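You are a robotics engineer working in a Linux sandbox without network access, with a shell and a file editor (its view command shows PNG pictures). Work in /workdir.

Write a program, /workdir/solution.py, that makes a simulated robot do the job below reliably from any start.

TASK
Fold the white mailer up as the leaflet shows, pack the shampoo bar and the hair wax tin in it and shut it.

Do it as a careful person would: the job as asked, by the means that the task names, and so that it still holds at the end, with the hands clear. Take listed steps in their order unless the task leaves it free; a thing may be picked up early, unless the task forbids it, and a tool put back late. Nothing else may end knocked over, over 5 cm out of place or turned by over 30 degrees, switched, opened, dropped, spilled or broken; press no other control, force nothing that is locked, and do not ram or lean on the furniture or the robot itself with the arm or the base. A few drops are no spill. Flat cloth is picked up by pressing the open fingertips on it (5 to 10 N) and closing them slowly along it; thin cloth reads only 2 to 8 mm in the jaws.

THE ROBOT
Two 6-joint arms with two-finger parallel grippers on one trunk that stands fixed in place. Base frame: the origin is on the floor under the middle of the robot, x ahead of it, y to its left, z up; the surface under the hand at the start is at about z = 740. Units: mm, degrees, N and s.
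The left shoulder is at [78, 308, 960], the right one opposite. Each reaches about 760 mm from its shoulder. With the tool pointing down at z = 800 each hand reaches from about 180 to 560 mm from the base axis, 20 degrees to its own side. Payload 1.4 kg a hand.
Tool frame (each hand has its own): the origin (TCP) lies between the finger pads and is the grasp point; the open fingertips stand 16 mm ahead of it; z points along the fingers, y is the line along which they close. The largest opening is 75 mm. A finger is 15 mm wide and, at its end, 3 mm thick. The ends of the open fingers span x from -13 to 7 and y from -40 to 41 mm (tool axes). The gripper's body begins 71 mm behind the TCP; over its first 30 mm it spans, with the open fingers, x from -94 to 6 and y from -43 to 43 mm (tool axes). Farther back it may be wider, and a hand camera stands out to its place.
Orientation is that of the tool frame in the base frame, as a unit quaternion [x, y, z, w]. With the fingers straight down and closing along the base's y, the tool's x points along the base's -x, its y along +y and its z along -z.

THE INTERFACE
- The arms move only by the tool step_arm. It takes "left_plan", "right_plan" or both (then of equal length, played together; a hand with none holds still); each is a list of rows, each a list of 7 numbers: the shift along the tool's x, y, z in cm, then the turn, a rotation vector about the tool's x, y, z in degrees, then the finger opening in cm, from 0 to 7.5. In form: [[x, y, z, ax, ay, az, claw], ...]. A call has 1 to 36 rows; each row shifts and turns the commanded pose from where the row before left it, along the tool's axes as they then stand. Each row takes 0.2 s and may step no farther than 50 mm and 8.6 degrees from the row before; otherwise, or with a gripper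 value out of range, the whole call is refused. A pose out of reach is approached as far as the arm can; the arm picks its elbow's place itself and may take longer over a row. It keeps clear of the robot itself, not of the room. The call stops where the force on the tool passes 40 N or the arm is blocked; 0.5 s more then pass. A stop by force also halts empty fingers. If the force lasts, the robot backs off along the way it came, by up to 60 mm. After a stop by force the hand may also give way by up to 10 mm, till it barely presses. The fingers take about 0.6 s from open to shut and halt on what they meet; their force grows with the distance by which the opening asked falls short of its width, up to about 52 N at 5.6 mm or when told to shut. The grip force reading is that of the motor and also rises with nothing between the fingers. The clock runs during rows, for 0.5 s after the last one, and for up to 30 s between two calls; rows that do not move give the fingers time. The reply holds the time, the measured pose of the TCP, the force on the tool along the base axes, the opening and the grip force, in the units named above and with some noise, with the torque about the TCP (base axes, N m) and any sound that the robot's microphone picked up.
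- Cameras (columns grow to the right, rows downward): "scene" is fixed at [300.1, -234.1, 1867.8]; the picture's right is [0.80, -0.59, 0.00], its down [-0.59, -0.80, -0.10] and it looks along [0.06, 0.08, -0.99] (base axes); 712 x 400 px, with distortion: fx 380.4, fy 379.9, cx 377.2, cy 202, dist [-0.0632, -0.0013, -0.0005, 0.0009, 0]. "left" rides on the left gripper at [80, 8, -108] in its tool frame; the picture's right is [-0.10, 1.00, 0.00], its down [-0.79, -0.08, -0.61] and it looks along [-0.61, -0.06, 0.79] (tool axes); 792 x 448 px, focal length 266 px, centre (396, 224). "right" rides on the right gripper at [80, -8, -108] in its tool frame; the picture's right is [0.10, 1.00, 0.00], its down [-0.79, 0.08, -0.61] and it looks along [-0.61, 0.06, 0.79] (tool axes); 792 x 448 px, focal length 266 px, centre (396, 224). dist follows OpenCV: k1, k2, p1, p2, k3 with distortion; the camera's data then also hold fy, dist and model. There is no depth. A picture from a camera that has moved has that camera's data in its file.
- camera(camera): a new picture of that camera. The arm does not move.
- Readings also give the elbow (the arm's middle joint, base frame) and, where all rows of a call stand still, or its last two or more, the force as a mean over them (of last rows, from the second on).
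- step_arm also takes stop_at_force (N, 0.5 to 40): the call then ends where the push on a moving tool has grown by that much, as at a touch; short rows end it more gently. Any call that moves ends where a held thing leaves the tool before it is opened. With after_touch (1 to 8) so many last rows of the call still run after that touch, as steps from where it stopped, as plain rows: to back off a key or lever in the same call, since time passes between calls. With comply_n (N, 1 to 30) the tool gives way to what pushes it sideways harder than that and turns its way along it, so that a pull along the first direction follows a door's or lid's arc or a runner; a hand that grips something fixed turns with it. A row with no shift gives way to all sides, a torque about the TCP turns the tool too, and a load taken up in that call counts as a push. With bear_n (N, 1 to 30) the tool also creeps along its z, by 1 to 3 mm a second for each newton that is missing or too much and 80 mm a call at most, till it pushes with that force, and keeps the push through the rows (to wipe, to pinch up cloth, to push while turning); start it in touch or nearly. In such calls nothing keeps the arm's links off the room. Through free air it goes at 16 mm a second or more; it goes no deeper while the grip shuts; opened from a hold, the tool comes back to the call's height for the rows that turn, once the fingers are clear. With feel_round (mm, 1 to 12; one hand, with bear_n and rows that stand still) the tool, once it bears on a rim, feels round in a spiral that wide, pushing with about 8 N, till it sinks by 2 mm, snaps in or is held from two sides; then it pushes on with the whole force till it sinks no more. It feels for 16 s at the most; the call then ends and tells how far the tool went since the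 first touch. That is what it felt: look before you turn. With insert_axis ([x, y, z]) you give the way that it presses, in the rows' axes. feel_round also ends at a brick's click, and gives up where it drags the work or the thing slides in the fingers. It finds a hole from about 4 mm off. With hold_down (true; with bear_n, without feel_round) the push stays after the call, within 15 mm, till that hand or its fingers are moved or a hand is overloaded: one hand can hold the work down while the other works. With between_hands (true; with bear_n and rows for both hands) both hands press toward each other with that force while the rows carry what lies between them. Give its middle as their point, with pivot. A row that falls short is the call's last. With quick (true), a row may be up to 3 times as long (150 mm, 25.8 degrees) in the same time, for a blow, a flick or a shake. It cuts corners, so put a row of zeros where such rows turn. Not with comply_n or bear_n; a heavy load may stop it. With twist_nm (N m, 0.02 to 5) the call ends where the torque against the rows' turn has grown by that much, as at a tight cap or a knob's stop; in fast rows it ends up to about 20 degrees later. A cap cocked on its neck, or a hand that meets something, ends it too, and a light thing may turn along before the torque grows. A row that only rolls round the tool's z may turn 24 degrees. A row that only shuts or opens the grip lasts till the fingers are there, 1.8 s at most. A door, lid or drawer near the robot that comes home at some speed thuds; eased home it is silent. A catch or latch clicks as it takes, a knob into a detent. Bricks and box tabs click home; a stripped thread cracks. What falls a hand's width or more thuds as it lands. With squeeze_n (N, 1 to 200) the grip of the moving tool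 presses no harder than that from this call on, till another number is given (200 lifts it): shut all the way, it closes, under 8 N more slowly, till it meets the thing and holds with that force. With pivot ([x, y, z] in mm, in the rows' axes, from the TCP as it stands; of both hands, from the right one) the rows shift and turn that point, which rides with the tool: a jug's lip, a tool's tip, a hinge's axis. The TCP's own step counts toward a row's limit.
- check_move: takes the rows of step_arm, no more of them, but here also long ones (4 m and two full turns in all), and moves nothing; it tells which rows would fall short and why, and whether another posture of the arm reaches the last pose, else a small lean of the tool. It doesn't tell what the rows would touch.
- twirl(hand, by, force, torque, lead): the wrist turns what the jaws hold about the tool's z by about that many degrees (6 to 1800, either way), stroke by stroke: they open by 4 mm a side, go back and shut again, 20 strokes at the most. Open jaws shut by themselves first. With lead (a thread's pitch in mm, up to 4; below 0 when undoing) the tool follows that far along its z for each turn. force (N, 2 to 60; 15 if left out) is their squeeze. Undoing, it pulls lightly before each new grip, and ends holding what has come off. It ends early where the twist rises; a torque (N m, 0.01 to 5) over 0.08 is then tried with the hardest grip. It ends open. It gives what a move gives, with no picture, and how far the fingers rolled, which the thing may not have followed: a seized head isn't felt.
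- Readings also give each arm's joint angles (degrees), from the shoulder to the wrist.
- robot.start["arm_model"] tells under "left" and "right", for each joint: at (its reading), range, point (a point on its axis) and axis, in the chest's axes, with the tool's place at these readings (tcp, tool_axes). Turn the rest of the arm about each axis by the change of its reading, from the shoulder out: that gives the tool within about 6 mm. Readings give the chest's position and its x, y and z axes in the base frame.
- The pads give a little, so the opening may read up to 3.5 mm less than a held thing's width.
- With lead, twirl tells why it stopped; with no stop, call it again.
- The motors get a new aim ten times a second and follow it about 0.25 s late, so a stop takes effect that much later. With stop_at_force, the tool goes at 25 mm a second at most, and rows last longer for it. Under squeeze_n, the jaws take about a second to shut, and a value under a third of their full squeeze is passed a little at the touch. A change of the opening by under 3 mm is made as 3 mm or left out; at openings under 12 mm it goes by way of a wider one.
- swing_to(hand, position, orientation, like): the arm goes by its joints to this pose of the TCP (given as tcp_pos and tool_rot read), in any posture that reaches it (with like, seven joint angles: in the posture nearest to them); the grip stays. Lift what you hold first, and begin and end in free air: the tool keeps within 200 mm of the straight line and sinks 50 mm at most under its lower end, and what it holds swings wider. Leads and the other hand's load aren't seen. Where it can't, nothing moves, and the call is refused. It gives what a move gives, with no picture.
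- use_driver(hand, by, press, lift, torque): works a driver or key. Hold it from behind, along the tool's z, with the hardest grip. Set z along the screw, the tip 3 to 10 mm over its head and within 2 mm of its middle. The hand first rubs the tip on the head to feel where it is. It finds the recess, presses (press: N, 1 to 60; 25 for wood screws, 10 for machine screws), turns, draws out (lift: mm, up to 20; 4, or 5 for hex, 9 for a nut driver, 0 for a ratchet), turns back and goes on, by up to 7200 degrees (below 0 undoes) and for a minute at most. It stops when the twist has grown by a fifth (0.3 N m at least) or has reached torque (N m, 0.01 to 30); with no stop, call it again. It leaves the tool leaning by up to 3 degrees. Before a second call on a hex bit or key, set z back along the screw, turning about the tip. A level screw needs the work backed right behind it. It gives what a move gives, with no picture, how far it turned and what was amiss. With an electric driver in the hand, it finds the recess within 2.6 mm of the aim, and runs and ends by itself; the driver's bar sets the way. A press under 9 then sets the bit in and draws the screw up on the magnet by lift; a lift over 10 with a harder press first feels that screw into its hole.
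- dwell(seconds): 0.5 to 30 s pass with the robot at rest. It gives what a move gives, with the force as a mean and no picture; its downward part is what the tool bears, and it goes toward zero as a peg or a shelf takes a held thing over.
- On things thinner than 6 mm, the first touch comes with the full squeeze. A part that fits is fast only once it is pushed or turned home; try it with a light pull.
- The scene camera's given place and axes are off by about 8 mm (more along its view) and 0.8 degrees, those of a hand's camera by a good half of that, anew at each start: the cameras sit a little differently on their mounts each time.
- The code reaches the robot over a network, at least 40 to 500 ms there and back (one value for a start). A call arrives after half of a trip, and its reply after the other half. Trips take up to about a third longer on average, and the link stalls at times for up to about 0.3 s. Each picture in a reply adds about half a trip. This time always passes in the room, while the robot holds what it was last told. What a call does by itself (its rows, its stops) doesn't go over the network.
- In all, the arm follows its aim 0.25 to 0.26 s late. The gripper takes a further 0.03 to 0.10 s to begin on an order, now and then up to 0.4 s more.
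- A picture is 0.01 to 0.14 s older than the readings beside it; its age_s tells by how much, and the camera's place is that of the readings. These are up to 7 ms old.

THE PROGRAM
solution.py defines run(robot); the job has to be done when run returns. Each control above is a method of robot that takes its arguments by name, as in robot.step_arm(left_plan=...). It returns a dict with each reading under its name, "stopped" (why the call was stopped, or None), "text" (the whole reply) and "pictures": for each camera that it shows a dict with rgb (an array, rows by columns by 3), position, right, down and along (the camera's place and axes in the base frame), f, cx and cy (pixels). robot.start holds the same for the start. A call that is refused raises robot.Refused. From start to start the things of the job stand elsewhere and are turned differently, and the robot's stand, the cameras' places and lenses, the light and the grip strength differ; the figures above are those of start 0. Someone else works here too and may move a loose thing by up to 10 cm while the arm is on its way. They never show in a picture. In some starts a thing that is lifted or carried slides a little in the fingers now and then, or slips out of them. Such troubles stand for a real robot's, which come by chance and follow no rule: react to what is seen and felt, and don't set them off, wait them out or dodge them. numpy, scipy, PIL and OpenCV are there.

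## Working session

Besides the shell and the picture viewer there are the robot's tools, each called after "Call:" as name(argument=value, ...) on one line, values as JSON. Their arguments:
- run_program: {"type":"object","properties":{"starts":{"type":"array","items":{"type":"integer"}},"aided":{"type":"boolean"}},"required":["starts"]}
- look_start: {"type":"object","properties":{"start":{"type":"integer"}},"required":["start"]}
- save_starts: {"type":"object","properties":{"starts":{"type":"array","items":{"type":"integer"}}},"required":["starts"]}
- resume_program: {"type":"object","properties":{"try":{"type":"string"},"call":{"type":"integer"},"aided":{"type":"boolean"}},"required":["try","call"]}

Start 0 reads:
t: 0.0
left_tcp_pos: [366.0, 465.0, 950.4]
left_tool_rot: [-0.001, 1.0, 0.007, 0.002]
left_force: [0.2, 0.7, 0.3]
left_wrist_torque: [0.01, -0.02, -0.03]
left_gripper_width: 75.0
left_grasp_force: 0.0
left_joint angles: [-25.0, 25.3, 0.0, 80.2, 74.0, 90.7, -24.9]
left_elbow: [180.0, 356.1, 1199.0]
right_tcp_pos: [276.5, -187.6, 1014.2]
right_tool_rot: [0.0, 1.0, 0.003, 0.0]
right_force: [-0.5, 0.7, -0.1]
right_wrist_torque: [-0.01, -0.02, 0.01]
right_gripper_width: 75.0
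right_grasp_force: 0.0
right_joint angles: [23.2, 2.8, 0.0, 94.0, 83.1, 89.8, 23.2]
right_elbow: [90.1, -287.0, 1224.1]
chest position: [-0.0, -0.3, 959.9]
chest axes: [[1.0, 0.0, 0.0], [0.0, 1.0, 0.0], [0.0, 0.0, 1.0]]
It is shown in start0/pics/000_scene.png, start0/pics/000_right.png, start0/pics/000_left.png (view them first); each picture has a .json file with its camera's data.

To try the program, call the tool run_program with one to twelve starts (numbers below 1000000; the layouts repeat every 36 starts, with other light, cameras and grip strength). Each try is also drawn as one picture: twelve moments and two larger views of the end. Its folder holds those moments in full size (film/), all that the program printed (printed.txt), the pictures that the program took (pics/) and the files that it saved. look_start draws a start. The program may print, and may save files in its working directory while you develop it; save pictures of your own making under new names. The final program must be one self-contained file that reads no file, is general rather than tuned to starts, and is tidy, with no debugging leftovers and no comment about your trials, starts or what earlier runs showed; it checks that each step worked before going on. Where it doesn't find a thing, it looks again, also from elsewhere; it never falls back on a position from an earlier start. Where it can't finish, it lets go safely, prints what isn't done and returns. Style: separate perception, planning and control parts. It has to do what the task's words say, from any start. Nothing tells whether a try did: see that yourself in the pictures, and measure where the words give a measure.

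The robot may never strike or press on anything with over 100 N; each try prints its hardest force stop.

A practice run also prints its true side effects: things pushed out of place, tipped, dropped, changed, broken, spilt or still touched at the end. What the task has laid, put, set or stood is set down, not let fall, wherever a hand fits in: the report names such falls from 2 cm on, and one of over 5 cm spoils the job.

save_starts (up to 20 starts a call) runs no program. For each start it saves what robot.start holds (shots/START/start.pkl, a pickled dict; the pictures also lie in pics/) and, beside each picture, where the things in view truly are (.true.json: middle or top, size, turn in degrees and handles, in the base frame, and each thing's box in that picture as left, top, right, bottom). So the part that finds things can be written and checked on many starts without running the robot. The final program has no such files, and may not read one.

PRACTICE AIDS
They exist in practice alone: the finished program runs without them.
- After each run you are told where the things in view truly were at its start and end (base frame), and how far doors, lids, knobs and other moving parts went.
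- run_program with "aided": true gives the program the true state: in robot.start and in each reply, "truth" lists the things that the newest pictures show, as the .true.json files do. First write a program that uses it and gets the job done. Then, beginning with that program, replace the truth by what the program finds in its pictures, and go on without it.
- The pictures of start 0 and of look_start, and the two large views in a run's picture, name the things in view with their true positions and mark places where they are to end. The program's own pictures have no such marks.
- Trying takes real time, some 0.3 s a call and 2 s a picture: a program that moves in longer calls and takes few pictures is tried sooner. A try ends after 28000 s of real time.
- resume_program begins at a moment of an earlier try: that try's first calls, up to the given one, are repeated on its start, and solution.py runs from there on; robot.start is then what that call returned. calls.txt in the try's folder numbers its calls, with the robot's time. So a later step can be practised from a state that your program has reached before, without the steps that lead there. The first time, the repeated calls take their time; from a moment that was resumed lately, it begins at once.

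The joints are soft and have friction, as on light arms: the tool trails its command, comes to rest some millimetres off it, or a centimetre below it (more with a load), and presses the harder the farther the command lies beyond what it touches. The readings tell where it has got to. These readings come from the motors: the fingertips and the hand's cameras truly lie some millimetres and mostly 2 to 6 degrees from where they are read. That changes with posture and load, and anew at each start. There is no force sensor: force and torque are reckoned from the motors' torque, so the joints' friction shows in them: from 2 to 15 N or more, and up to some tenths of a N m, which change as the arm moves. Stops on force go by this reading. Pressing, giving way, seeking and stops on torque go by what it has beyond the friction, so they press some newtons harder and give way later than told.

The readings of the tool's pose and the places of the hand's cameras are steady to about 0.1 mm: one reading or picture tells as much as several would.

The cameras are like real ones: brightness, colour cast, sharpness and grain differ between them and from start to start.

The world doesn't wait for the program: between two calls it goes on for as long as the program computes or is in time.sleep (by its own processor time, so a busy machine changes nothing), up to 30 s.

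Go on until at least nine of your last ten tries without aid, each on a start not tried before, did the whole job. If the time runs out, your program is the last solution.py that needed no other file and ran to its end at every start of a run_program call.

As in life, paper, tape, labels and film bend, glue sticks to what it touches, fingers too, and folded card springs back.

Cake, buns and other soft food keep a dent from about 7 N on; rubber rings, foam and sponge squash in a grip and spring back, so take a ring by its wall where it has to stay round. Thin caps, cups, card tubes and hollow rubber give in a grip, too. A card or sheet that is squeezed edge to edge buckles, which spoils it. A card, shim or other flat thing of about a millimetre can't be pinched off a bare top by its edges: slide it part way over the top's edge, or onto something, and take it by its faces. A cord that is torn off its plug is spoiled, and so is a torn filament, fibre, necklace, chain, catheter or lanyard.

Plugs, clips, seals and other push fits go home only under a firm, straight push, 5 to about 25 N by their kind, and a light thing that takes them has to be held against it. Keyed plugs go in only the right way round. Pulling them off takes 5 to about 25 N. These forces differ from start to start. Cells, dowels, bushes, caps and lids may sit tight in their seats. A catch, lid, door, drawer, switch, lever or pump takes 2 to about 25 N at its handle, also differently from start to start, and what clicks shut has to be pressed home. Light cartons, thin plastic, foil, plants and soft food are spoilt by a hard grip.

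```bash
cd /workdir; ls -laR . | head -50; cat start0/pics/*.json; nproc; free -g; python3 -V
```

```text
.:
total 16
drwxr-xr-x  4 agent agent 4096 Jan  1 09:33 .
drwxr-xr-x 22 root  root  4096 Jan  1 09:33 ..
drwxr-xr-x  2 agent agent 4096 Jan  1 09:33 pics
drwxr-xr-x  3 agent agent 4096 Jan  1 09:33 start0

./pics:
total 8
drwxr-xr-x 2 agent agent 4096 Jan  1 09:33 .
drwxr-xr-x 4 agent agent 4096 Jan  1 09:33 ..

./start0:
total 12
drwxr-xr-x 3 agent agent 4096 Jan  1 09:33 .
drwxr-xr-x 4 agent agent 4096 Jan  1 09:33 ..
drwxr-xr-x 2 agent agent 4096 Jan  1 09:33 pics

./start0/pics:
total 1380
drwxr-xr-x 2 agent agent   4096 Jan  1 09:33 .
drwxr-xr-x 3 agent agent   4096 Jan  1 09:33 ..
-rw-r--r-- 1 agent agent    197 Jan  1  1970 000_left.json
-rw-r--r-- 1 agent agent 511983 Jan  1  1970 000_left.png
-rw-r--r-- 1 agent agent    194 Jan  1  1970 000_right.json
-rw-r--r-- 1 agent agent 413428 Jan  1  1970 000_right.png
-rw-r--r-- 1 agent agent    275 Jan  1  1970 000_scene.json
-rw-r--r-- 1 agent agent 466040 Jan  1  1970 000_scene.png
{"position": [286.1, 471.2, 1058.6], "right": [0.0947, 0.9954, 0.0138], "down": [0.7856, -0.0832, 0.6132], "along": [0.6115, -0.0473, -0.7898], "f": 265.7, "cx": 396.0, "cy": 224.0, "age_s": 0.072}{"position": [196.5, -196.4, 1122.4], "right": [-0.0992, 0.995, 0.0038], "down": [0.7867, 0.0761, 0.6126], "along": [0.6093, 0.0638, -0.7904], "f": 265.7, "cx": 396.0, "cy": 224.0, "age_s": 0.1}{"position": [300.1, -234.1, 1867.8], "right": [0.8038, -0.5949, 0.0], "down": [-0.5918, -0.7995, -0.103], "along": [0.0613, 0.0828, -0.9947], "f": 380.4, "cx": 377.2, "cy": 202.0, "fy": 379.9, "dist": [-0.0632, -0.0013, -0.0005, 0.0009, 0], "model": "radial", "age_s": 0.08}2
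               total        used        free      shared  buff/cache   available
Mem:               3           0           3           0           0           3
Swap:              0           0           0
Python 3.13.15
```

View /workdir/start0/pics/000_scene.png

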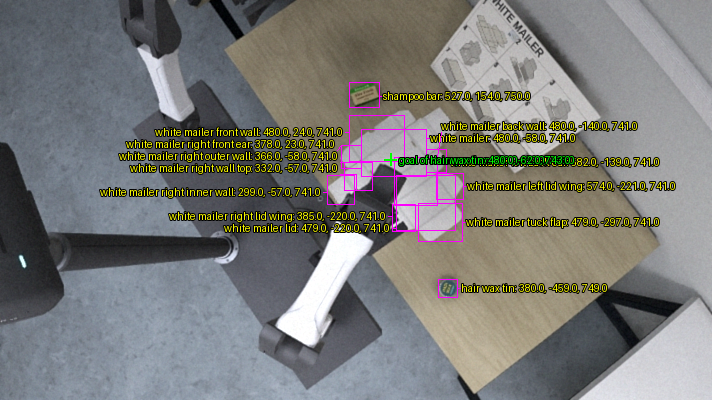

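View /workdir/start0/pics/000_right.png

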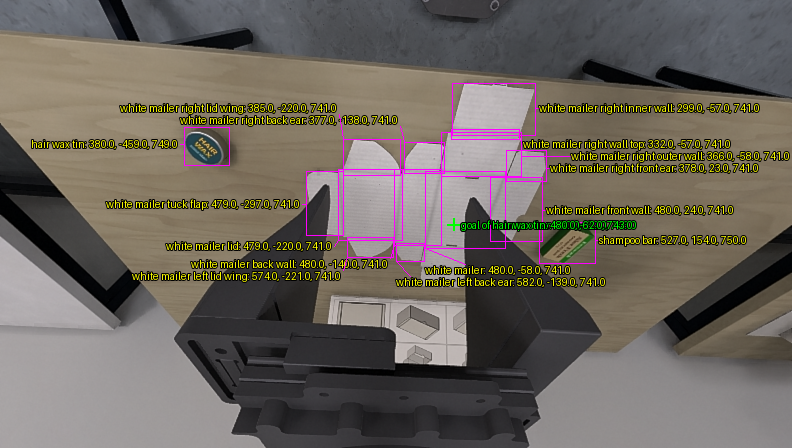

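View /workdir/start0/pics/000_left.png

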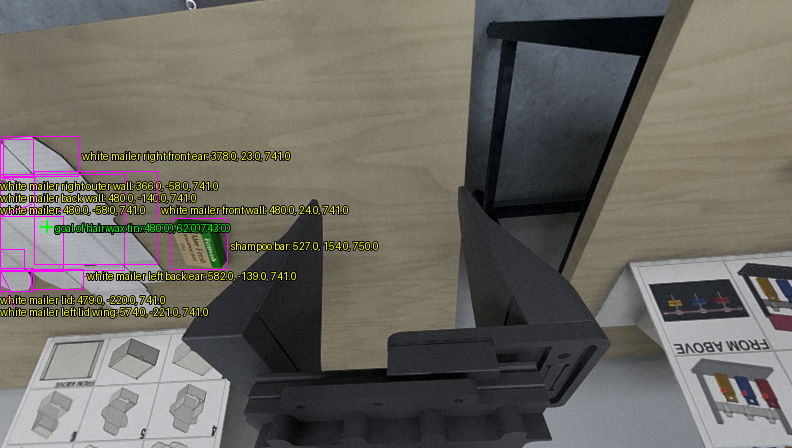

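Call:
save_starts(starts=[0,1,2,3,4,5,6,7,8,9,10,11,12,13,14,15,16,17,18,19])

```text
shots/0: start.pkl, pics/000_scene.true.json, pics/000_right.true.json, pics/000_left.true.json
shots/1: start.pkl, pics/000_scene.true.json, pics/000_right.true.json, pics/000_left.true.json
shots/2: start.pkl, pics/000_scene.true.json, pics/000_right.true.json, pics/000_left.true.json
shots/3: start.pkl, pics/000_scene.true.json, pics/000_right.true.json, pics/000_left.true.json
shots/4: start.pkl, pics/000_scene.true.json, pics/000_right.true.json, pics/000_left.true.json
shots/5: start.pkl, pics/000_scene.true.json, pics/000_right.true.json, pics/000_left.true.json
shots/6: start.pkl, pics/000_scene.true.json, pics/000_right.true.json, pics/000_left.true.json
shots/7: start.pkl, pics/000_scene.true.json, pics/000_right.true.json, pics/000_left.true.json
shots/8: start.pkl, pics/000_scene.true.json, pics/000_right.true.json, pics/000_left.true.json
shots/9: start.pkl, pics/000_scene.true.json, pics/000_right.true.json, pics/000_left.true.json
shots/10: start.pkl, pics/000_scene.true.json, pics/000_right.true.json, pics/000_left.true.json
shots/11: start.pkl, pics/000_scene.true.json, pics/000_right.true.json, pics/000_left.true.json
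shots/12: start.pkl, pics/000_scene.true.json, pics/000_right.true.json, pics/000_left.true.json
shots/13: start.pkl, pics/000_scene.true.json, pics/000_right.true.json, pics/000_left.true.json
shots/14: start.pkl, pics/000_scene.true.json, pics/000_right.true.json, pics/000_left.true.json
shots/15: start.pkl, pics/000_scene.true.json, pics/000_right.true.json, pics/000_left.true.json
shots/16: start.pkl, pics/000_scene.true.json, pics/000_right.true.json, pics/000_left.true.json
shots/17: start.pkl, pics/000_scene.true.json, pics/000_right.true.json, pics/000_left.true.json
shots/18: start.pkl, pics/000_scene.true.json, pics/000_right.true.json, pics/000_left.true.json
shots/19: start.pkl, pics/000_scene.true.json, pics/000_right.true.json, pics/000_left.true.json
```

Call:
save_starts(starts=[20,21,22,23,24,25,26,27,28,29,30,31,32,33,34,35])

```text
shots/20: start.pkl, pics/000_scene.true.json, pics/000_right.true.json, pics/000_left.true.json
shots/21: start.pkl, pics/000_scene.true.json, pics/000_right.true.json, pics/000_left.true.json
shots/22: start.pkl, pics/000_scene.true.json, pics/000_right.true.json, pics/000_left.true.json
shots/23: start.pkl, pics/000_scene.true.json, pics/000_right.true.json, pics/000_left.true.json
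shots/24: start.pkl, pics/000_scene.true.json, pics/000_right.true.json, pics/000_left.true.json
shots/25: start.pkl, pics/000_scene.true.json, pics/000_right.true.json, pics/000_left.true.json
shots/26: start.pkl, pics/000_scene.true.json, pics/000_right.true.json, pics/000_left.true.json
shots/27: start.pkl, pics/000_scene.true.json, pics/000_right.true.json, pics/000_left.true.json
shots/28: start.pkl, pics/000_scene.true.json, pics/000_right.true.json, pics/000_left.true.json
shots/29: start.pkl, pics/000_scene.true.json, pics/000_right.true.json, pics/000_left.true.json
shots/30: start.pkl, pics/000_scene.true.json, pics/000_right.true.json, pics/000_left.true.json
shots/31: start.pkl, pics/000_scene.true.json, pics/000_right.true.json, pics/000_left.true.json
shots/32: start.pkl, pics/000_scene.true.json, pics/000_right.true.json, pics/000_left.true.json
shots/33: start.pkl, pics/000_scene.true.json, pics/000_right.true.json, pics/000_left.true.json
shots/34: start.pkl, pics/000_scene.true.json, pics/000_right.true.json, pics/000_left.true.json
shots/35: start.pkl, pics/000_scene.true.json, pics/000_right.true.json, pics/000_left.true.json
```

```bash
cd /workdir; ls -la shots/0 shots/0/pics; cat shots/0/pics/000_scene.true.json; echo; python3 -c "
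import pickle, numpy as np
s=pickle.load(open('shots/0/start.pkl','rb'))
for k,v in s.items():
    if k=='pictures':
        for c,p in v.items():
            print(c,{kk:(vv.shape if kk=='rgb' else vv) for kk,vv in p.items()})
    else: print(k,':',v)
"; pip list 2>/dev/null
```

```text
shots/0:
total 2932
drwxr-xr-x  3 agent agent    4096 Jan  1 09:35 .
drwxr-xr-x 38 agent agent    4096 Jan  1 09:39 ..
drwxr-xr-x  2 agent agent    4096 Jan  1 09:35 pics
-rw-r--r--  1 agent agent 2988064 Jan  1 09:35 start.pkl

shots/0/pics:
total 1396
drwxr-xr-x 2 agent agent   4096 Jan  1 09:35 .
drwxr-xr-x 3 agent agent   4096 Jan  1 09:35 ..
-rw-r--r-- 1 agent agent    197 Jan  1  1970 000_left.json
-rw-r--r-- 1 agent agent 521058 Jan  1  1970 000_left.png
-rw-r--r-- 1 agent agent   3294 Jan  1  1970 000_left.true.json
-rw-r--r-- 1 agent agent    194 Jan  1  1970 000_right.json
-rw-r--r-- 1 agent agent 399695 Jan  1  1970 000_right.png
-rw-r--r-- 1 agent agent   3487 Jan  1  1970 000_right.true.json
-rw-r--r-- 1 agent agent    275 Jan  1  1970 000_scene.json
-rw-r--r-- 1 agent agent 467239 Jan  1  1970 000_scene.png
-rw-r--r-- 1 agent agent   3458 Jan  1  1970 000_scene.true.json
{"time_s": 0.0, "things": [{"name": "white mailer", "centre": [480.0, -58.0, 741.0], "size": [166.0, 103.0, 3.0], "yaw": 180.0, "tilt": 0, "foot_top_z": [740.0, 743.0], "box": [361, 129, 426, 176]}, {"name": "shampoo bar", "centre": [527.0, 154.0, 750.0], "size": [78.0, 52.0, 20.0], "yaw": -16.0, "tilt": 0, "foot_top_z": [740.0, 760.0], "box": [349, 82, 379, 107]}, {"name": "white mailer inside", "top": [480.0, -62.0, 743.0], "size": [122.0, 76.0], "yaw": 180.0}, {"name": "hair wax tin", "centre": [380.0, -459.0, 749.0], "size": [52.0, 52.0, 18.0], "yaw": 34.0, "tilt": 0, "foot_top_z": [740.0, 758.0], "box":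 [438, 279, 457, 297]}, {"name": "white mailer right back ear", "centre": [377.0, -138.0, 741.0], "handles": [[360.0, -134.0, 741.0]], "moves": "turns", "axis": [0.0, 1.0, 0.0], "pivot": [400.0, -140.0, 741.0], "now": 0.0, "shut_open": [90.0, 0.0]}, {"name": "white mailer right lid wing", "centre": [385.0, -220.0, 741.0], "handles": [[363.0, -230.0, 741.0]], "moves": "turns", "axis": [0.0, 1.0, 0.0], "pivot": [407.0, -219.0, 741.0], "now": 0.0, "shut_open": [90.0, 0.0], "box": [392, 204, 415, 231]}, {"name": "white mailer right inner wall", "centre": [299.0, -57.0, 741.0], "handles": [[277.0, -57.0, 741.0]], "moves": "turns", "axis": [0.0, 1.0, 0.0], "pivot": [329.0, -57.0, 741.0], "now": -0.0, "shut_open": [90.0, 0.0], "box": [327, 175, 354, 204]}, {"name": "white mailer right wall top", "centre": [332.0, -57.0, 741.0], "moves": "turns", "axis": [0.0, 1.0, 0.0], "pivot": [336.0, -57.0, 741.0], "now": -0.0, "shut_open": [90.0, 0.0], "box": [344, 174, 356, 190]}, {"name": "white mailer right outer wall", "centre": [366.0, -58.0, 741.0], "moves": "turns", "axis": [0.0, 1.0, 0.0], "pivot": [397.0, -58.0, 741.0], "now": -0.0, "shut_open": [90.0, 0.0], "box": [344, 162, 372, 190]}, {"name": "white mailer lid", "centre": [479.0, -220.0, 741.0], "moves": "turns", "axis": [-1.0, 0.0, 0.0], "pivot": [480.0, -170.0, 741.0], "now": -0.0, "shut_open": [90.0, 0.0], "box": [396, 175, 455, 230]}, {"name": "white mailer back wall", "centre": [480.0, -140.0, 741.0], "moves": "turns", "axis": [-1.0, 0.0, 0.0], "pivot": [480.0, -109.0, 741.0], "now": -0.0, "shut_open": [90.0, 0.0], "box": [394, 157, 437, 205]}, {"name": "white mailer right front ear", "centre": [378.0, 23.0, 741.0], "handles": [[361.0, 19.0, 741.0]], "moves": "turns", "axis": [0.0, 1.0, 0.0], "pivot": [400.0, 25.0, 741.0],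 "now": -0.0, "shut_open": [90.0, 0.0], "box": [341, 145, 361, 168]}, {"name": "white mailer tuck flap", "centre": [479.0, -297.0, 741.0], "handles": [[479.0, -316.0, 741.0]], "moves": "turns", "axis": [-1.0, 0.0, 0.0], "pivot": [479.0, -270.0, 741.0], "now": -0.0, "shut_open": [90.0, 0.0], "box": [418, 203, 462, 241]}, {"name": "white mailer front wall", "centre": [480.0, 24.0, 741.0], "moves": "turns", "axis": [1.0, 0.0, 0.0], "pivot": [480.0, -7.0, 741.0], "now": 0.0, "shut_open": [90.0, 0.0], "box": [349, 115, 404, 161]}, {"name": "white mailer left lid wing", "centre": [574.0, -221.0, 741.0], "handles": [[595.0, -231.0, 741.0]], "moves": "turns", "axis": [0.0, -1.0, 0.0], "pivot": [551.0, -219.0, 741.0], "now": 0.0, "shut_open": [90.0, 0.0], "box": [436, 173, 463, 199]}, {"name": "white mailer left back ear", "centre": [582.0, -139.0, 741.0], "handles": [[599.0, -135.0, 741.0]], "moves": "turns", "axis": [0.0, -1.0, 0.0], "pivot": [560.0, -141.0, 741.0], "now": 0.0, "shut_open": [90.0, 0.0], "box": [426, 149, 446, 172]}]}
stopped : None
text : t: 0.0
left_tcp_pos: [366.0, 465.0, 950.4]
left_tool_rot: [-0.001, 1.0, 0.007, 0.002]
left_force: [0.2, 0.7, 0.3]
left_wrist_torque: [0.01, -0.02, -0.03]
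left_gripper_width: 75.0
left_grasp_force: 0.0
left_joint angles: [-25.0, 25.3, 0.0, 80.2, 74.0, 90.7, -24.9]
left_elbow: [180.0, 356.1, 1199.0]
right_tcp_pos: [276.5, -187.6, 1014.2]
right_tool_rot: [0.0, 1.0, 0.003, 0.0]
right_force: [-0.5, 0.7, -0.1]
right_wrist_torque: [-0.01, -0.02, 0.01]
right_gripper_width: 75.0
right_grasp_force: 0.0
right_joint angles: [23.2, 2.8, 0.0, 94.0, 83.1, 89.8, 23.2]
right_elbow: [90.1, -287.0, 1224.1]
chest position: [-0.0, -0.3, 959.9]
chest axes: [[1.0, 0.0, 0.0], [0.0, 1.0, 0.0], [0.0, 0.0, 1.0]]
t : 0.0
left_tcp_pos : [366.0, 465.0, 950.4]
left_tool_rot : [-0.001, 1.0, 0.007, 0.002]
left_force : [0.2, 0.7, 0.3]
left_wrist_torque : [0.01, -0.02, -0.03]
left_gripper_width : 75.0
left_grasp_force : 0.0
left_joint angles : [-25.0, 25.3, 0.0, 80.2, 74.0, 90.7, -24.9]
left_elbow : [180.0, 356.1, 1199.0]
right_tcp_pos : [276.5, -187.6, 1014.2]
right_tool_rot : [0.0, 1.0, 0.003, 0.0]
right_force : [-0.5, 0.7, -0.1]
right_wrist_torque : [-0.01, -0.02, 0.01]
right_gripper_width : 75.0
right_grasp_force : 0.0
right_joint angles : [23.2, 2.8, 0.0, 94.0, 83.1, 89.8, 23.2]
right_elbow : [90.1, -287.0, 1224.1]
chest position : [-0.0, -0.3, 959.9]
chest axes : [[1.0, 0.0, 0.0], [0.0, 1.0, 0.0], [0.0, 0.0, 1.0]]
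scene {'position': array([ 300.1, -234.1, 1867.8]), 'right': array([ 0.8038, -0.5949,  0.    ]), 'down': array([-0.5918, -0.7995, -0.103 ]), 'along': array([ 0.0613,  0.0828, -0.9947]), 'f': 380.4, 'cx': 377.2, 'cy': 202.0, 'fy': 379.9, 'dist': array([-0.0632, -0.0013, -0.0005,  0.0009,  0.    ]), 'model': 'radial', 'age_s': 0.08, 'rgb': (400, 712, 3)}
right {'position': array([ 196.5, -196.4, 1122.4]), 'right': array([-0.0992,  0.995 ,  0.0038]), 'down': array([0.7867, 0.0761, 0.6126]), 'along': array([ 0.6093,  0.0638, -0.7904]), 'f': 265.7, 'cx': 396.0, 'cy': 224.0, 'age_s': 0.1, 'rgb': (448, 792, 3)}
left {'position': array([ 286.1,  471.2, 1058.6]), 'right': array([0.0947, 0.9954, 0.0138]), 'down': array([ 0.7856, -0.0832,  0.6132]), 'along': array([ 0.6115, -0.0473, -0.7898]), 'f': 265.7, 'cx': 396.0, 'cy': 224.0, 'age_s': 0.072, 'rgb': (448, 792, 3)}
arm_model : {'left': {'at': [-24.97, 25.3, 0.0, 80.22, 73.99, 90.67, -24.88], 'range': [[-148.0, 173.0], [-88.0, 118.0], [0.0, 0.0], [2.0, 175.0], [-88.0, 88.0], [2.0, 178.0], [-118.0, 118.0]], 'point': [[60.0, 300.0, -40.9], [78.1, 308.4, 0.0], [78.1, 308.4, 0.0], [180.4, 356.0, 238.7], [409.0, 462.4, 230.9], [445.3, 479.4, 157.3], [409.6, 463.2, 121.6]], 'axis': [[0.0, 0.0, -1.0], [-0.4221, 0.9066, 0.0], [0.0, 0.0, 0.0], [-0.4221, 0.9066, 0.0], [-0.4221, 0.9066, 0.0], [0.9065, 0.4221, 0.0085], [-0.0027, -0.0142, 0.9999]], 'slides': [False, False, False, False, False, False, False], 'tcp': [366.0, 465.0, -9.5], 'tool_axes': [[-1.0, -0.0015, -0.0027], [-0.0015, 0.9999, 0.0142], [0.0027, 0.0142, -0.9999]]}, 'right': {'at': [23.22, 2.76, 0.0, 93.98, 83.12, 89.77, 23.22], 'range': [[-148.0, 173.0], [-88.0, 118.0], [0.0, 0.0], [2.0, 175.0], [-88.0, 88.0], [2.0, 178.0], [-118.0, 118.0]], 'point': [[60.0, -300.0, -40.9], [78.4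, -292.1, 0.0], [78.4, -292.1, 0.0], [90.1, -287.1, 263.7], [320.1, -188.4, 294.5], [356.6, -172.8, 220.6], [320.3, -188.2, 185.2]], 'axis': [[0.0, 0.0, 1.0], [-0.3942, 0.919, 0.0], [0.0, 0.0, 0.0], [-0.3942, 0.919, 0.0], [-0.3942, 0.919, 0.0], [-0.919, -0.3942, -0.0024], [0.0006, 0.0046, -1.0]], 'slides': [False, False, False, False, False, False, False], 'tcp': [276.4, -187.6, 54.2], 'tool_axes': [[-1.0, 0.0, -0.0006], [0.0, 1.0, 0.0046], [0.0006, 0.0046, -1.0]]}}
```

```bash
cd /workdir; python3 -c "
import json,glob
for s in range(36):
    th={}
    for c in ['scene','left','right']:
        for t in json.load(open(f'shots/{s}/pics/000_{c}.true.json'))['things']:
            th[t['name']]=t
    m=th['white mailer'];b=th.get('shampoo bar',{});t=th.get('hair wax tin',{})
    print(s,m['centre'],m['size'],m['yaw'],'| bar',b.get('centre'),b.get('size'),b.get('yaw'),'| tin',t.get('centre'),t.get('size'), [k for k in th if not k.startswith('white') and k not in('shampoo bar','hair wax tin')], len(th))
"; python3 -c "
import numpy, scipy, cv2, PIL; print(numpy.__version__, scipy.__version__, cv2.__version__, PIL.__version__)
try:
    import mujoco; print('mujoco')
except Exception as e: print(e)
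try:
    import matplotlib; print('mpl')
except Exception as e: print(e)
"; which gcc g++ cc
```

```text
0 [480.0, -58.0, 741.0] [166.0, 103.0, 3.0] 180.0 | bar [527.0, 154.0, 750.0] [78.0, 52.0, 20.0] -16.0 | tin [380.0, -459.0, 749.0] [52.0, 52.0, 18.0] [] 16
1 [438.0, -46.0, 741.0] [166.0, 103.0, 3.0] -85.0 | bar [620.0, 158.0, 750.0] [78.0, 52.0, 20.0] 40.0 | tin [585.0, -242.0, 749.0] [52.0, 52.0, 18.0] [] 16
2 [476.0, 48.0, 741.0] [166.0, 103.0, 3.0] -56.0 | bar [521.0, 404.0, 750.0] [78.0, 52.0, 20.0] 46.0 | tin [539.0, -269.0, 749.0] [52.0, 52.0, 18.0] [] 16
3 [510.0, 78.0, 741.0] [166.0, 103.0, 3.0] 71.0 | bar [416.0, 330.0, 750.0] [78.0, 52.0, 20.0] 156.0 | tin [341.0, -192.0, 749.0] [52.0, 52.0, 18.0] [] 16
4 [456.0, 20.0, 741.0] [166.0, 103.0, 3.0] -148.0 | bar [330.0, 271.0, 750.0] [78.0, 52.0, 20.0] -54.0 | tin [370.0, -248.0, 749.0] [52.0, 52.0, 18.0] [] 16
5 [383.0, -21.0, 741.0] [166.0, 103.0, 3.0] -159.0 | bar [275.0, 219.0, 750.0] [78.0, 52.0, 20.0] 174.0 | tin [477.0, -337.0, 749.0] [52.0, 52.0, 18.0] [] 16
6 [349.0, -161.0, 741.0] [166.0, 103.0, 3.0] -122.0 | bar [374.0, 177.0, 750.0] [78.0, 52.0, 20.0] 83.0 | tin [523.0, -425.0, 749.0] [52.0, 52.0, 18.0] [] 16
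7 [458.0, -86.0, 741.0] [166.0, 103.0, 3.0] -103.0 | bar [485.0, 300.0, 750.0] [78.0, 52.0, 20.0] -66.0 | tin [530.0, -364.0, 749.0] [52.0, 52.0, 18.0] [] 16
8 [409.0, 152.0, 741.0] [166.0, 103.0, 3.0] 38.0 | bar [612.0, 349.0, 750.0] [78.0, 52.0, 20.0] 52.0 | tin [521.0, -376.0, 749.0] [52.0, 52.0, 18.0] [] 10
9 [368.0, 1.0, 741.0] [166.0, 103.0, 3.0] 150.0 | bar [430.0, 312.0, 750.0] [78.0, 52.0, 20.0] 139.0 | tin [461.0, -280.0, 749.0] [52.0, 52.0, 18.0] [] 10
10 [439.0, -51.0, 741.0] [166.0, 103.0, 3.0] 27.0 | bar [548.0, 186.0, 750.0] [78.0, 52.0, 20.0] -29.0 | tin [406.0, -292.0, 749.0] [52.0, 52.0, 18.0] [] 16
11 [541.0, 217.0, 741.0] [166.0, 103.0, 3.0] 162.0 | bar [499.0, 467.0, 750.0] [78.0, 52.0, 20.0] -15.0 | tin [456.0, -199.0, 749.0] [52.0, 52.0, 18.0] [] 16
12 [477.0, -18.0, 741.0] [166.0, 103.0, 3.0] -53.0 | bar [516.0, 260.0, 750.0] [78.0, 52.0, 20.0] 57.0 | tin [473.0, -325.0, 749.0] [52.0, 52.0, 18.0] [] 16
13 [433.0, -151.0, 741.0] [166.0, 103.0, 3.0] 106.0 | bar [445.0, 366.0, 750.0] [78.0, 52.0, 20.0] -110.0 | tin [395.0, -441.0, 749.0] [52.0, 52.0, 18.0] [] 16
14 [451.0, 14.0, 741.0] [166.0, 103.0, 3.0] -135.0 | bar [478.0, 245.0, 750.0] [78.0, 52.0, 20.0] -77.0 | tin [357.0, -276.0, 749.0] [52.0, 52.0, 18.0] [] 16
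15 [325.0, -92.0, 741.0] [166.0, 103.0, 3.0] -145.0 | bar [371.0, 112.0, 750.0] [78.0, 52.0, 20.0] 48.0 | tin [407.0, -410.0, 749.0] [52.0, 52.0, 18.0] [] 16
16 [445.0, 158.0, 741.0] [166.0, 103.0, 3.0] 68.0 | bar [398.0, 476.0, 750.0] [78.0, 52.0, 20.0] -118.0 | tin [503.0, -181.0, 749.0] [52.0, 52.0, 18.0] [] 9
17 [395.0, 86.0, 741.0] [166.0, 103.0, 3.0] -64.0 | bar [445.0, 332.0, 750.0] [78.0, 52.0, 20.0] 31.0 | tin [354.0, -328.0, 749.0] [52.0, 52.0, 18.0] [] 16
18 [359.0, 124.0, 741.0] [166.0, 103.0, 3.0] 80.0 | bar [252.0, 315.0, 750.0] [78.0, 52.0, 20.0] -173.0 | tin [348.0, -280.0, 749.0] [52.0, 52.0, 18.0] [] 16
19 [474.0, 43.0, 741.0] [166.0, 103.0, 3.0] -45.0 | bar [458.0, 350.0, 750.0] [78.0, 52.0, 20.0] 136.0 | tin [323.0, -170.0, 749.0] [52.0, 52.0, 18.0] [] 16
20 [419.0, -194.0, 741.0] [166.0, 103.0, 3.0] -75.0 | bar [380.0, 303.0, 750.0] [78.0, 52.0, 20.0] 21.0 | tin [358.0, -434.0, 749.0] [52.0, 52.0, 18.0] [] 16
21 [450.0, -155.0, 741.0] [166.0, 103.0, 3.0] 41.0 | bar [531.0, 314.0, 750.0] [78.0, 52.0, 20.0] -39.0 | tin [394.0, -381.0, 749.0] [52.0, 52.0, 18.0] [] 16
22 [434.0, -45.0, 741.0] [166.0, 103.0, 3.0] -121.0 | bar [490.0, 274.0, 750.0] [78.0, 52.0, 20.0] -46.0 | tin [410.0, -412.0, 749.0] [52.0, 52.0, 18.0] [] 16
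23 [356.0, 61.0, 741.0] [166.0, 103.0, 3.0] -75.0 | bar [451.0, 364.0, 750.0] [78.0, 52.0, 20.0] 131.0 | tin [496.0, -317.0, 749.0] [52.0, 52.0, 18.0] [] 8
24 [377.0, -125.0, 741.0] [166.0, 103.0, 3.0] -122.0 | bar [313.0, 245.0, 750.0] [78.0, 52.0, 20.0] -110.0 | tin [385.0, -490.0, 749.0] [52.0, 52.0, 18.0] [] 16
25 [420.0, -5.0, 741.0] [166.0, 103.0, 3.0] 30.0 | bar [601.0, 261.0, 750.0] [78.0, 52.0, 20.0] -72.0 | tin [477.0, -329.0, 749.0] [52.0, 52.0, 18.0] [] 7
26 [343.0, -45.0, 741.0] [166.0, 103.0, 3.0] -167.0 | bar [443.0, 338.0, 750.0] [78.0, 52.0, 20.0] 104.0 | tin [366.0, -389.0, 749.0] [52.0, 52.0, 18.0] [] 16
27 [559.0, -45.0, 741.0] [166.0, 103.0, 3.0] 83.0 | bar [530.0, 269.0, 750.0] [78.0, 52.0, 20.0] -105.0 | tin [461.0, -325.0, 749.0] [52.0, 52.0, 18.0] [] 16
28 [467.0, -164.0, 741.0] [166.0, 103.0, 3.0] -137.0 | bar [556.0, 131.0, 750.0] [78.0, 52.0, 20.0] -52.0 | tin [411.0, -398.0, 749.0] [52.0, 52.0, 18.0] [] 16
29 [451.0, -109.0, 741.0] [166.0, 103.0, 3.0] 39.0 | bar [628.0, 161.0, 750.0] [78.0, 52.0, 20.0] -59.0 | tin [495.0, -358.0, 749.0] [52.0, 52.0, 18.0] [] 16
30 [441.0, -21.0, 741.0] [166.0, 103.0, 3.0] 136.0 | bar [308.0, 391.0, 750.0] [78.0, 52.0, 20.0] -159.0 | tin [443.0, -283.0, 749.0] [52.0, 52.0, 18.0] [] 16
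31 [338.0, 152.0, 741.0] [166.0, 103.0, 3.0] -131.0 | bar [404.0, 411.0, 750.0] [78.0, 52.0, 20.0] 132.0 | tin [399.0, -132.0, 749.0] [52.0, 52.0, 18.0] [] 16
32 [401.0, 131.0, 741.0] [166.0, 103.0, 3.0] -74.0 | bar [530.0, 534.0, 750.0] [78.0, 52.0, 20.0] -167.0 | tin [529.0, -151.0, 749.0] [52.0, 52.0, 18.0] [] 16
33 [375.0, 95.0, 741.0] [166.0, 103.0, 3.0] 150.0 | bar [346.0, 289.0, 750.0] [78.0, 52.0, 20.0] 132.0 | tin [345.0, -296.0, 749.0] [52.0, 52.0, 18.0] [] 16
34 [372.0, -113.0, 741.0] [166.0, 103.0, 3.0] -85.0 | bar [443.0, 149.0, 750.0] [78.0, 52.0, 20.0] 130.0 | tin [492.0, -302.0, 749.0] [52.0, 52.0, 18.0] [] 16
35 [317.0, -71.0, 741.0] [166.0, 103.0, 3.0] -89.0 | bar [358.0, 288.0, 750.0] [78.0, 52.0, 20.0] 164.0 | tin [292.0, -452.0, 749.0] [52.0, 52.0, 18.0] [] 16
2.3.5 1.16.1 4.12.0 12.3.0
mujoco
No module named 'matplotlib'which: no gcc in (/usr/local/sbin:/usr/local/bin:/usr/sbin:/usr/bin:/sbin:/bin)
which: no g++ in (/usr/local/sbin:/usr/local/bin:/usr/sbin:/usr/bin:/sbin:/bin)
which: no cc in (/usr/local/sbin:/usr/local/bin:/usr/sbin:/usr/bin:/sbin:/bin)
```

```bash
cd /workdir; mkdir -p tmp; python3 -c "
import cv2,numpy as np
ims=[cv2.imread(f'shots/{s}/pics/000_scene.png') for s in range(12)]
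print([i.shape for i in ims])
ims=[cv2.resize(i,(712,400)) for i in ims]
cv2.imwrite('tmp/a.png',np.vstack([np.hstack(ims[i*3:i*3+3]) for i in range(4)]))
"
```

```text
[(400, 712, 3), (400, 712, 3), (400, 712, 3), (400, 712, 3), (400, 712, 3), (400, 712, 3), (400, 712, 3), (400, 712, 3), (400, 712, 3), (400, 712, 3), (400, 712, 3), (400, 712, 3)]
```

View /workdir/tmp/a.png

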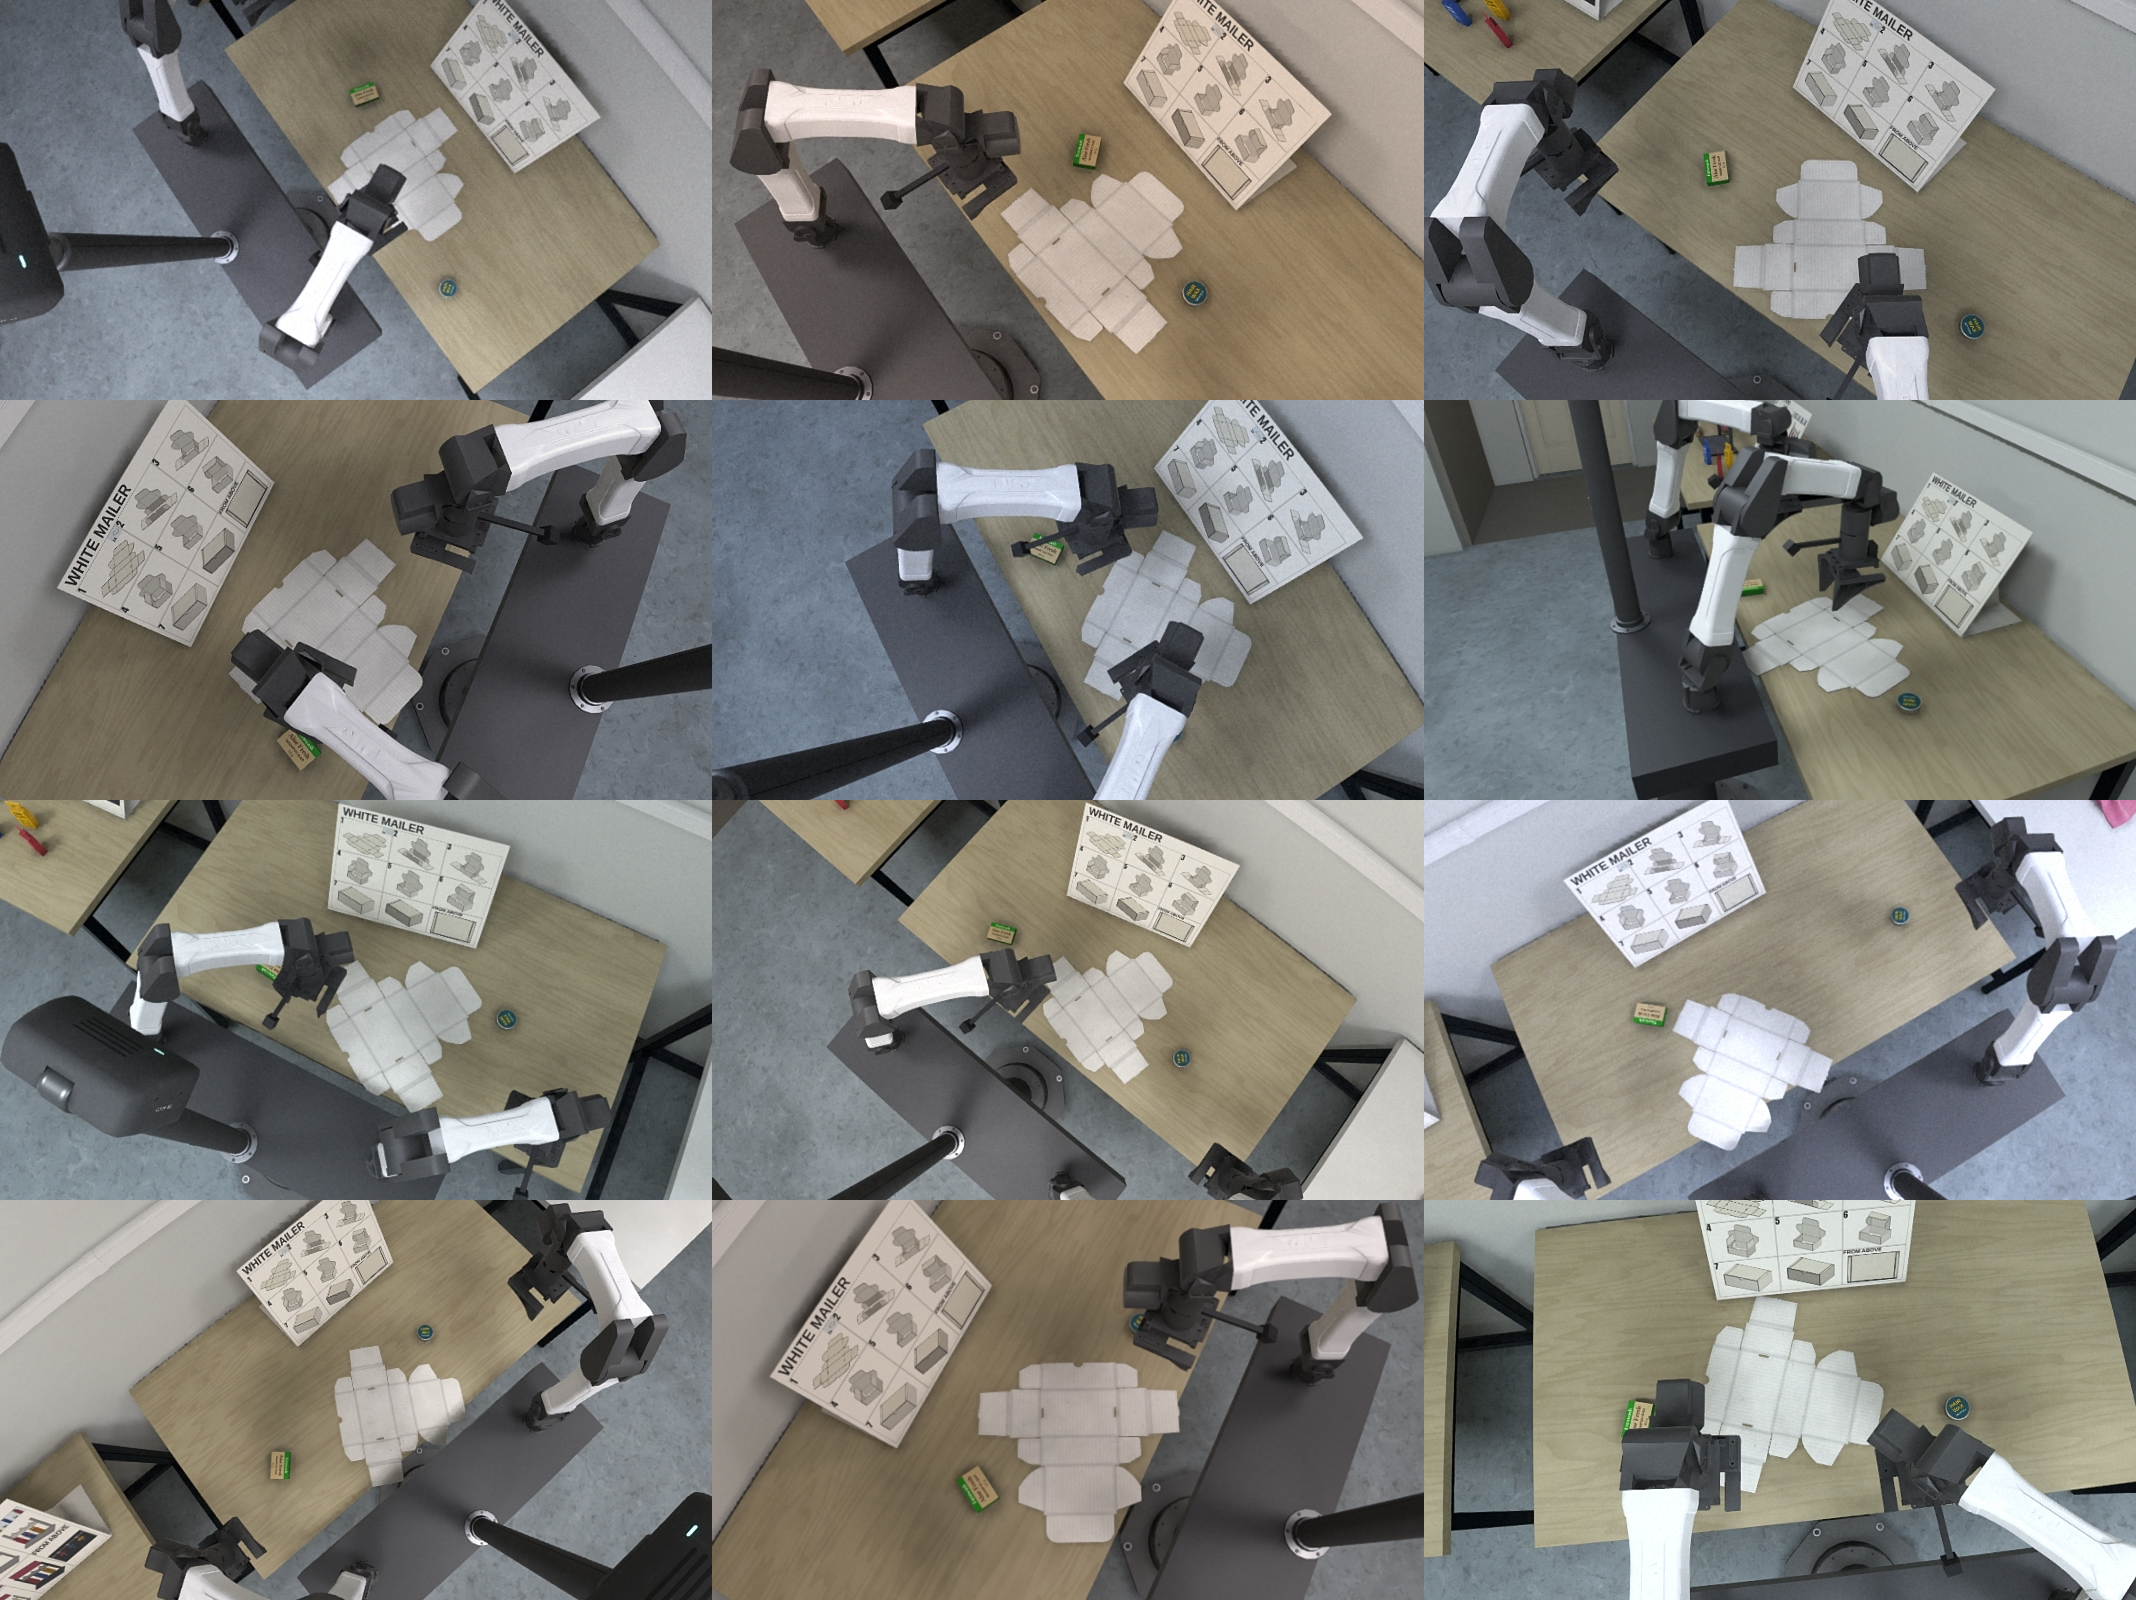

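```bash
cd /workdir; python3 -c "
import cv2,numpy as np
for n,r in (('a',range(12,24)),('b',range(24,36))):
    ims=[cv2.imread(f'shots/{s}/pics/000_scene.png') for s in r]
    cv2.imwrite(f'tmp/{n}.png',np.vstack([np.hstack(ims[i*3:i*3+3]) for i in range(4)]))
"; python3 -c "import mujoco; print(mujoco.__version__)"
```

```text
3.10.0
```

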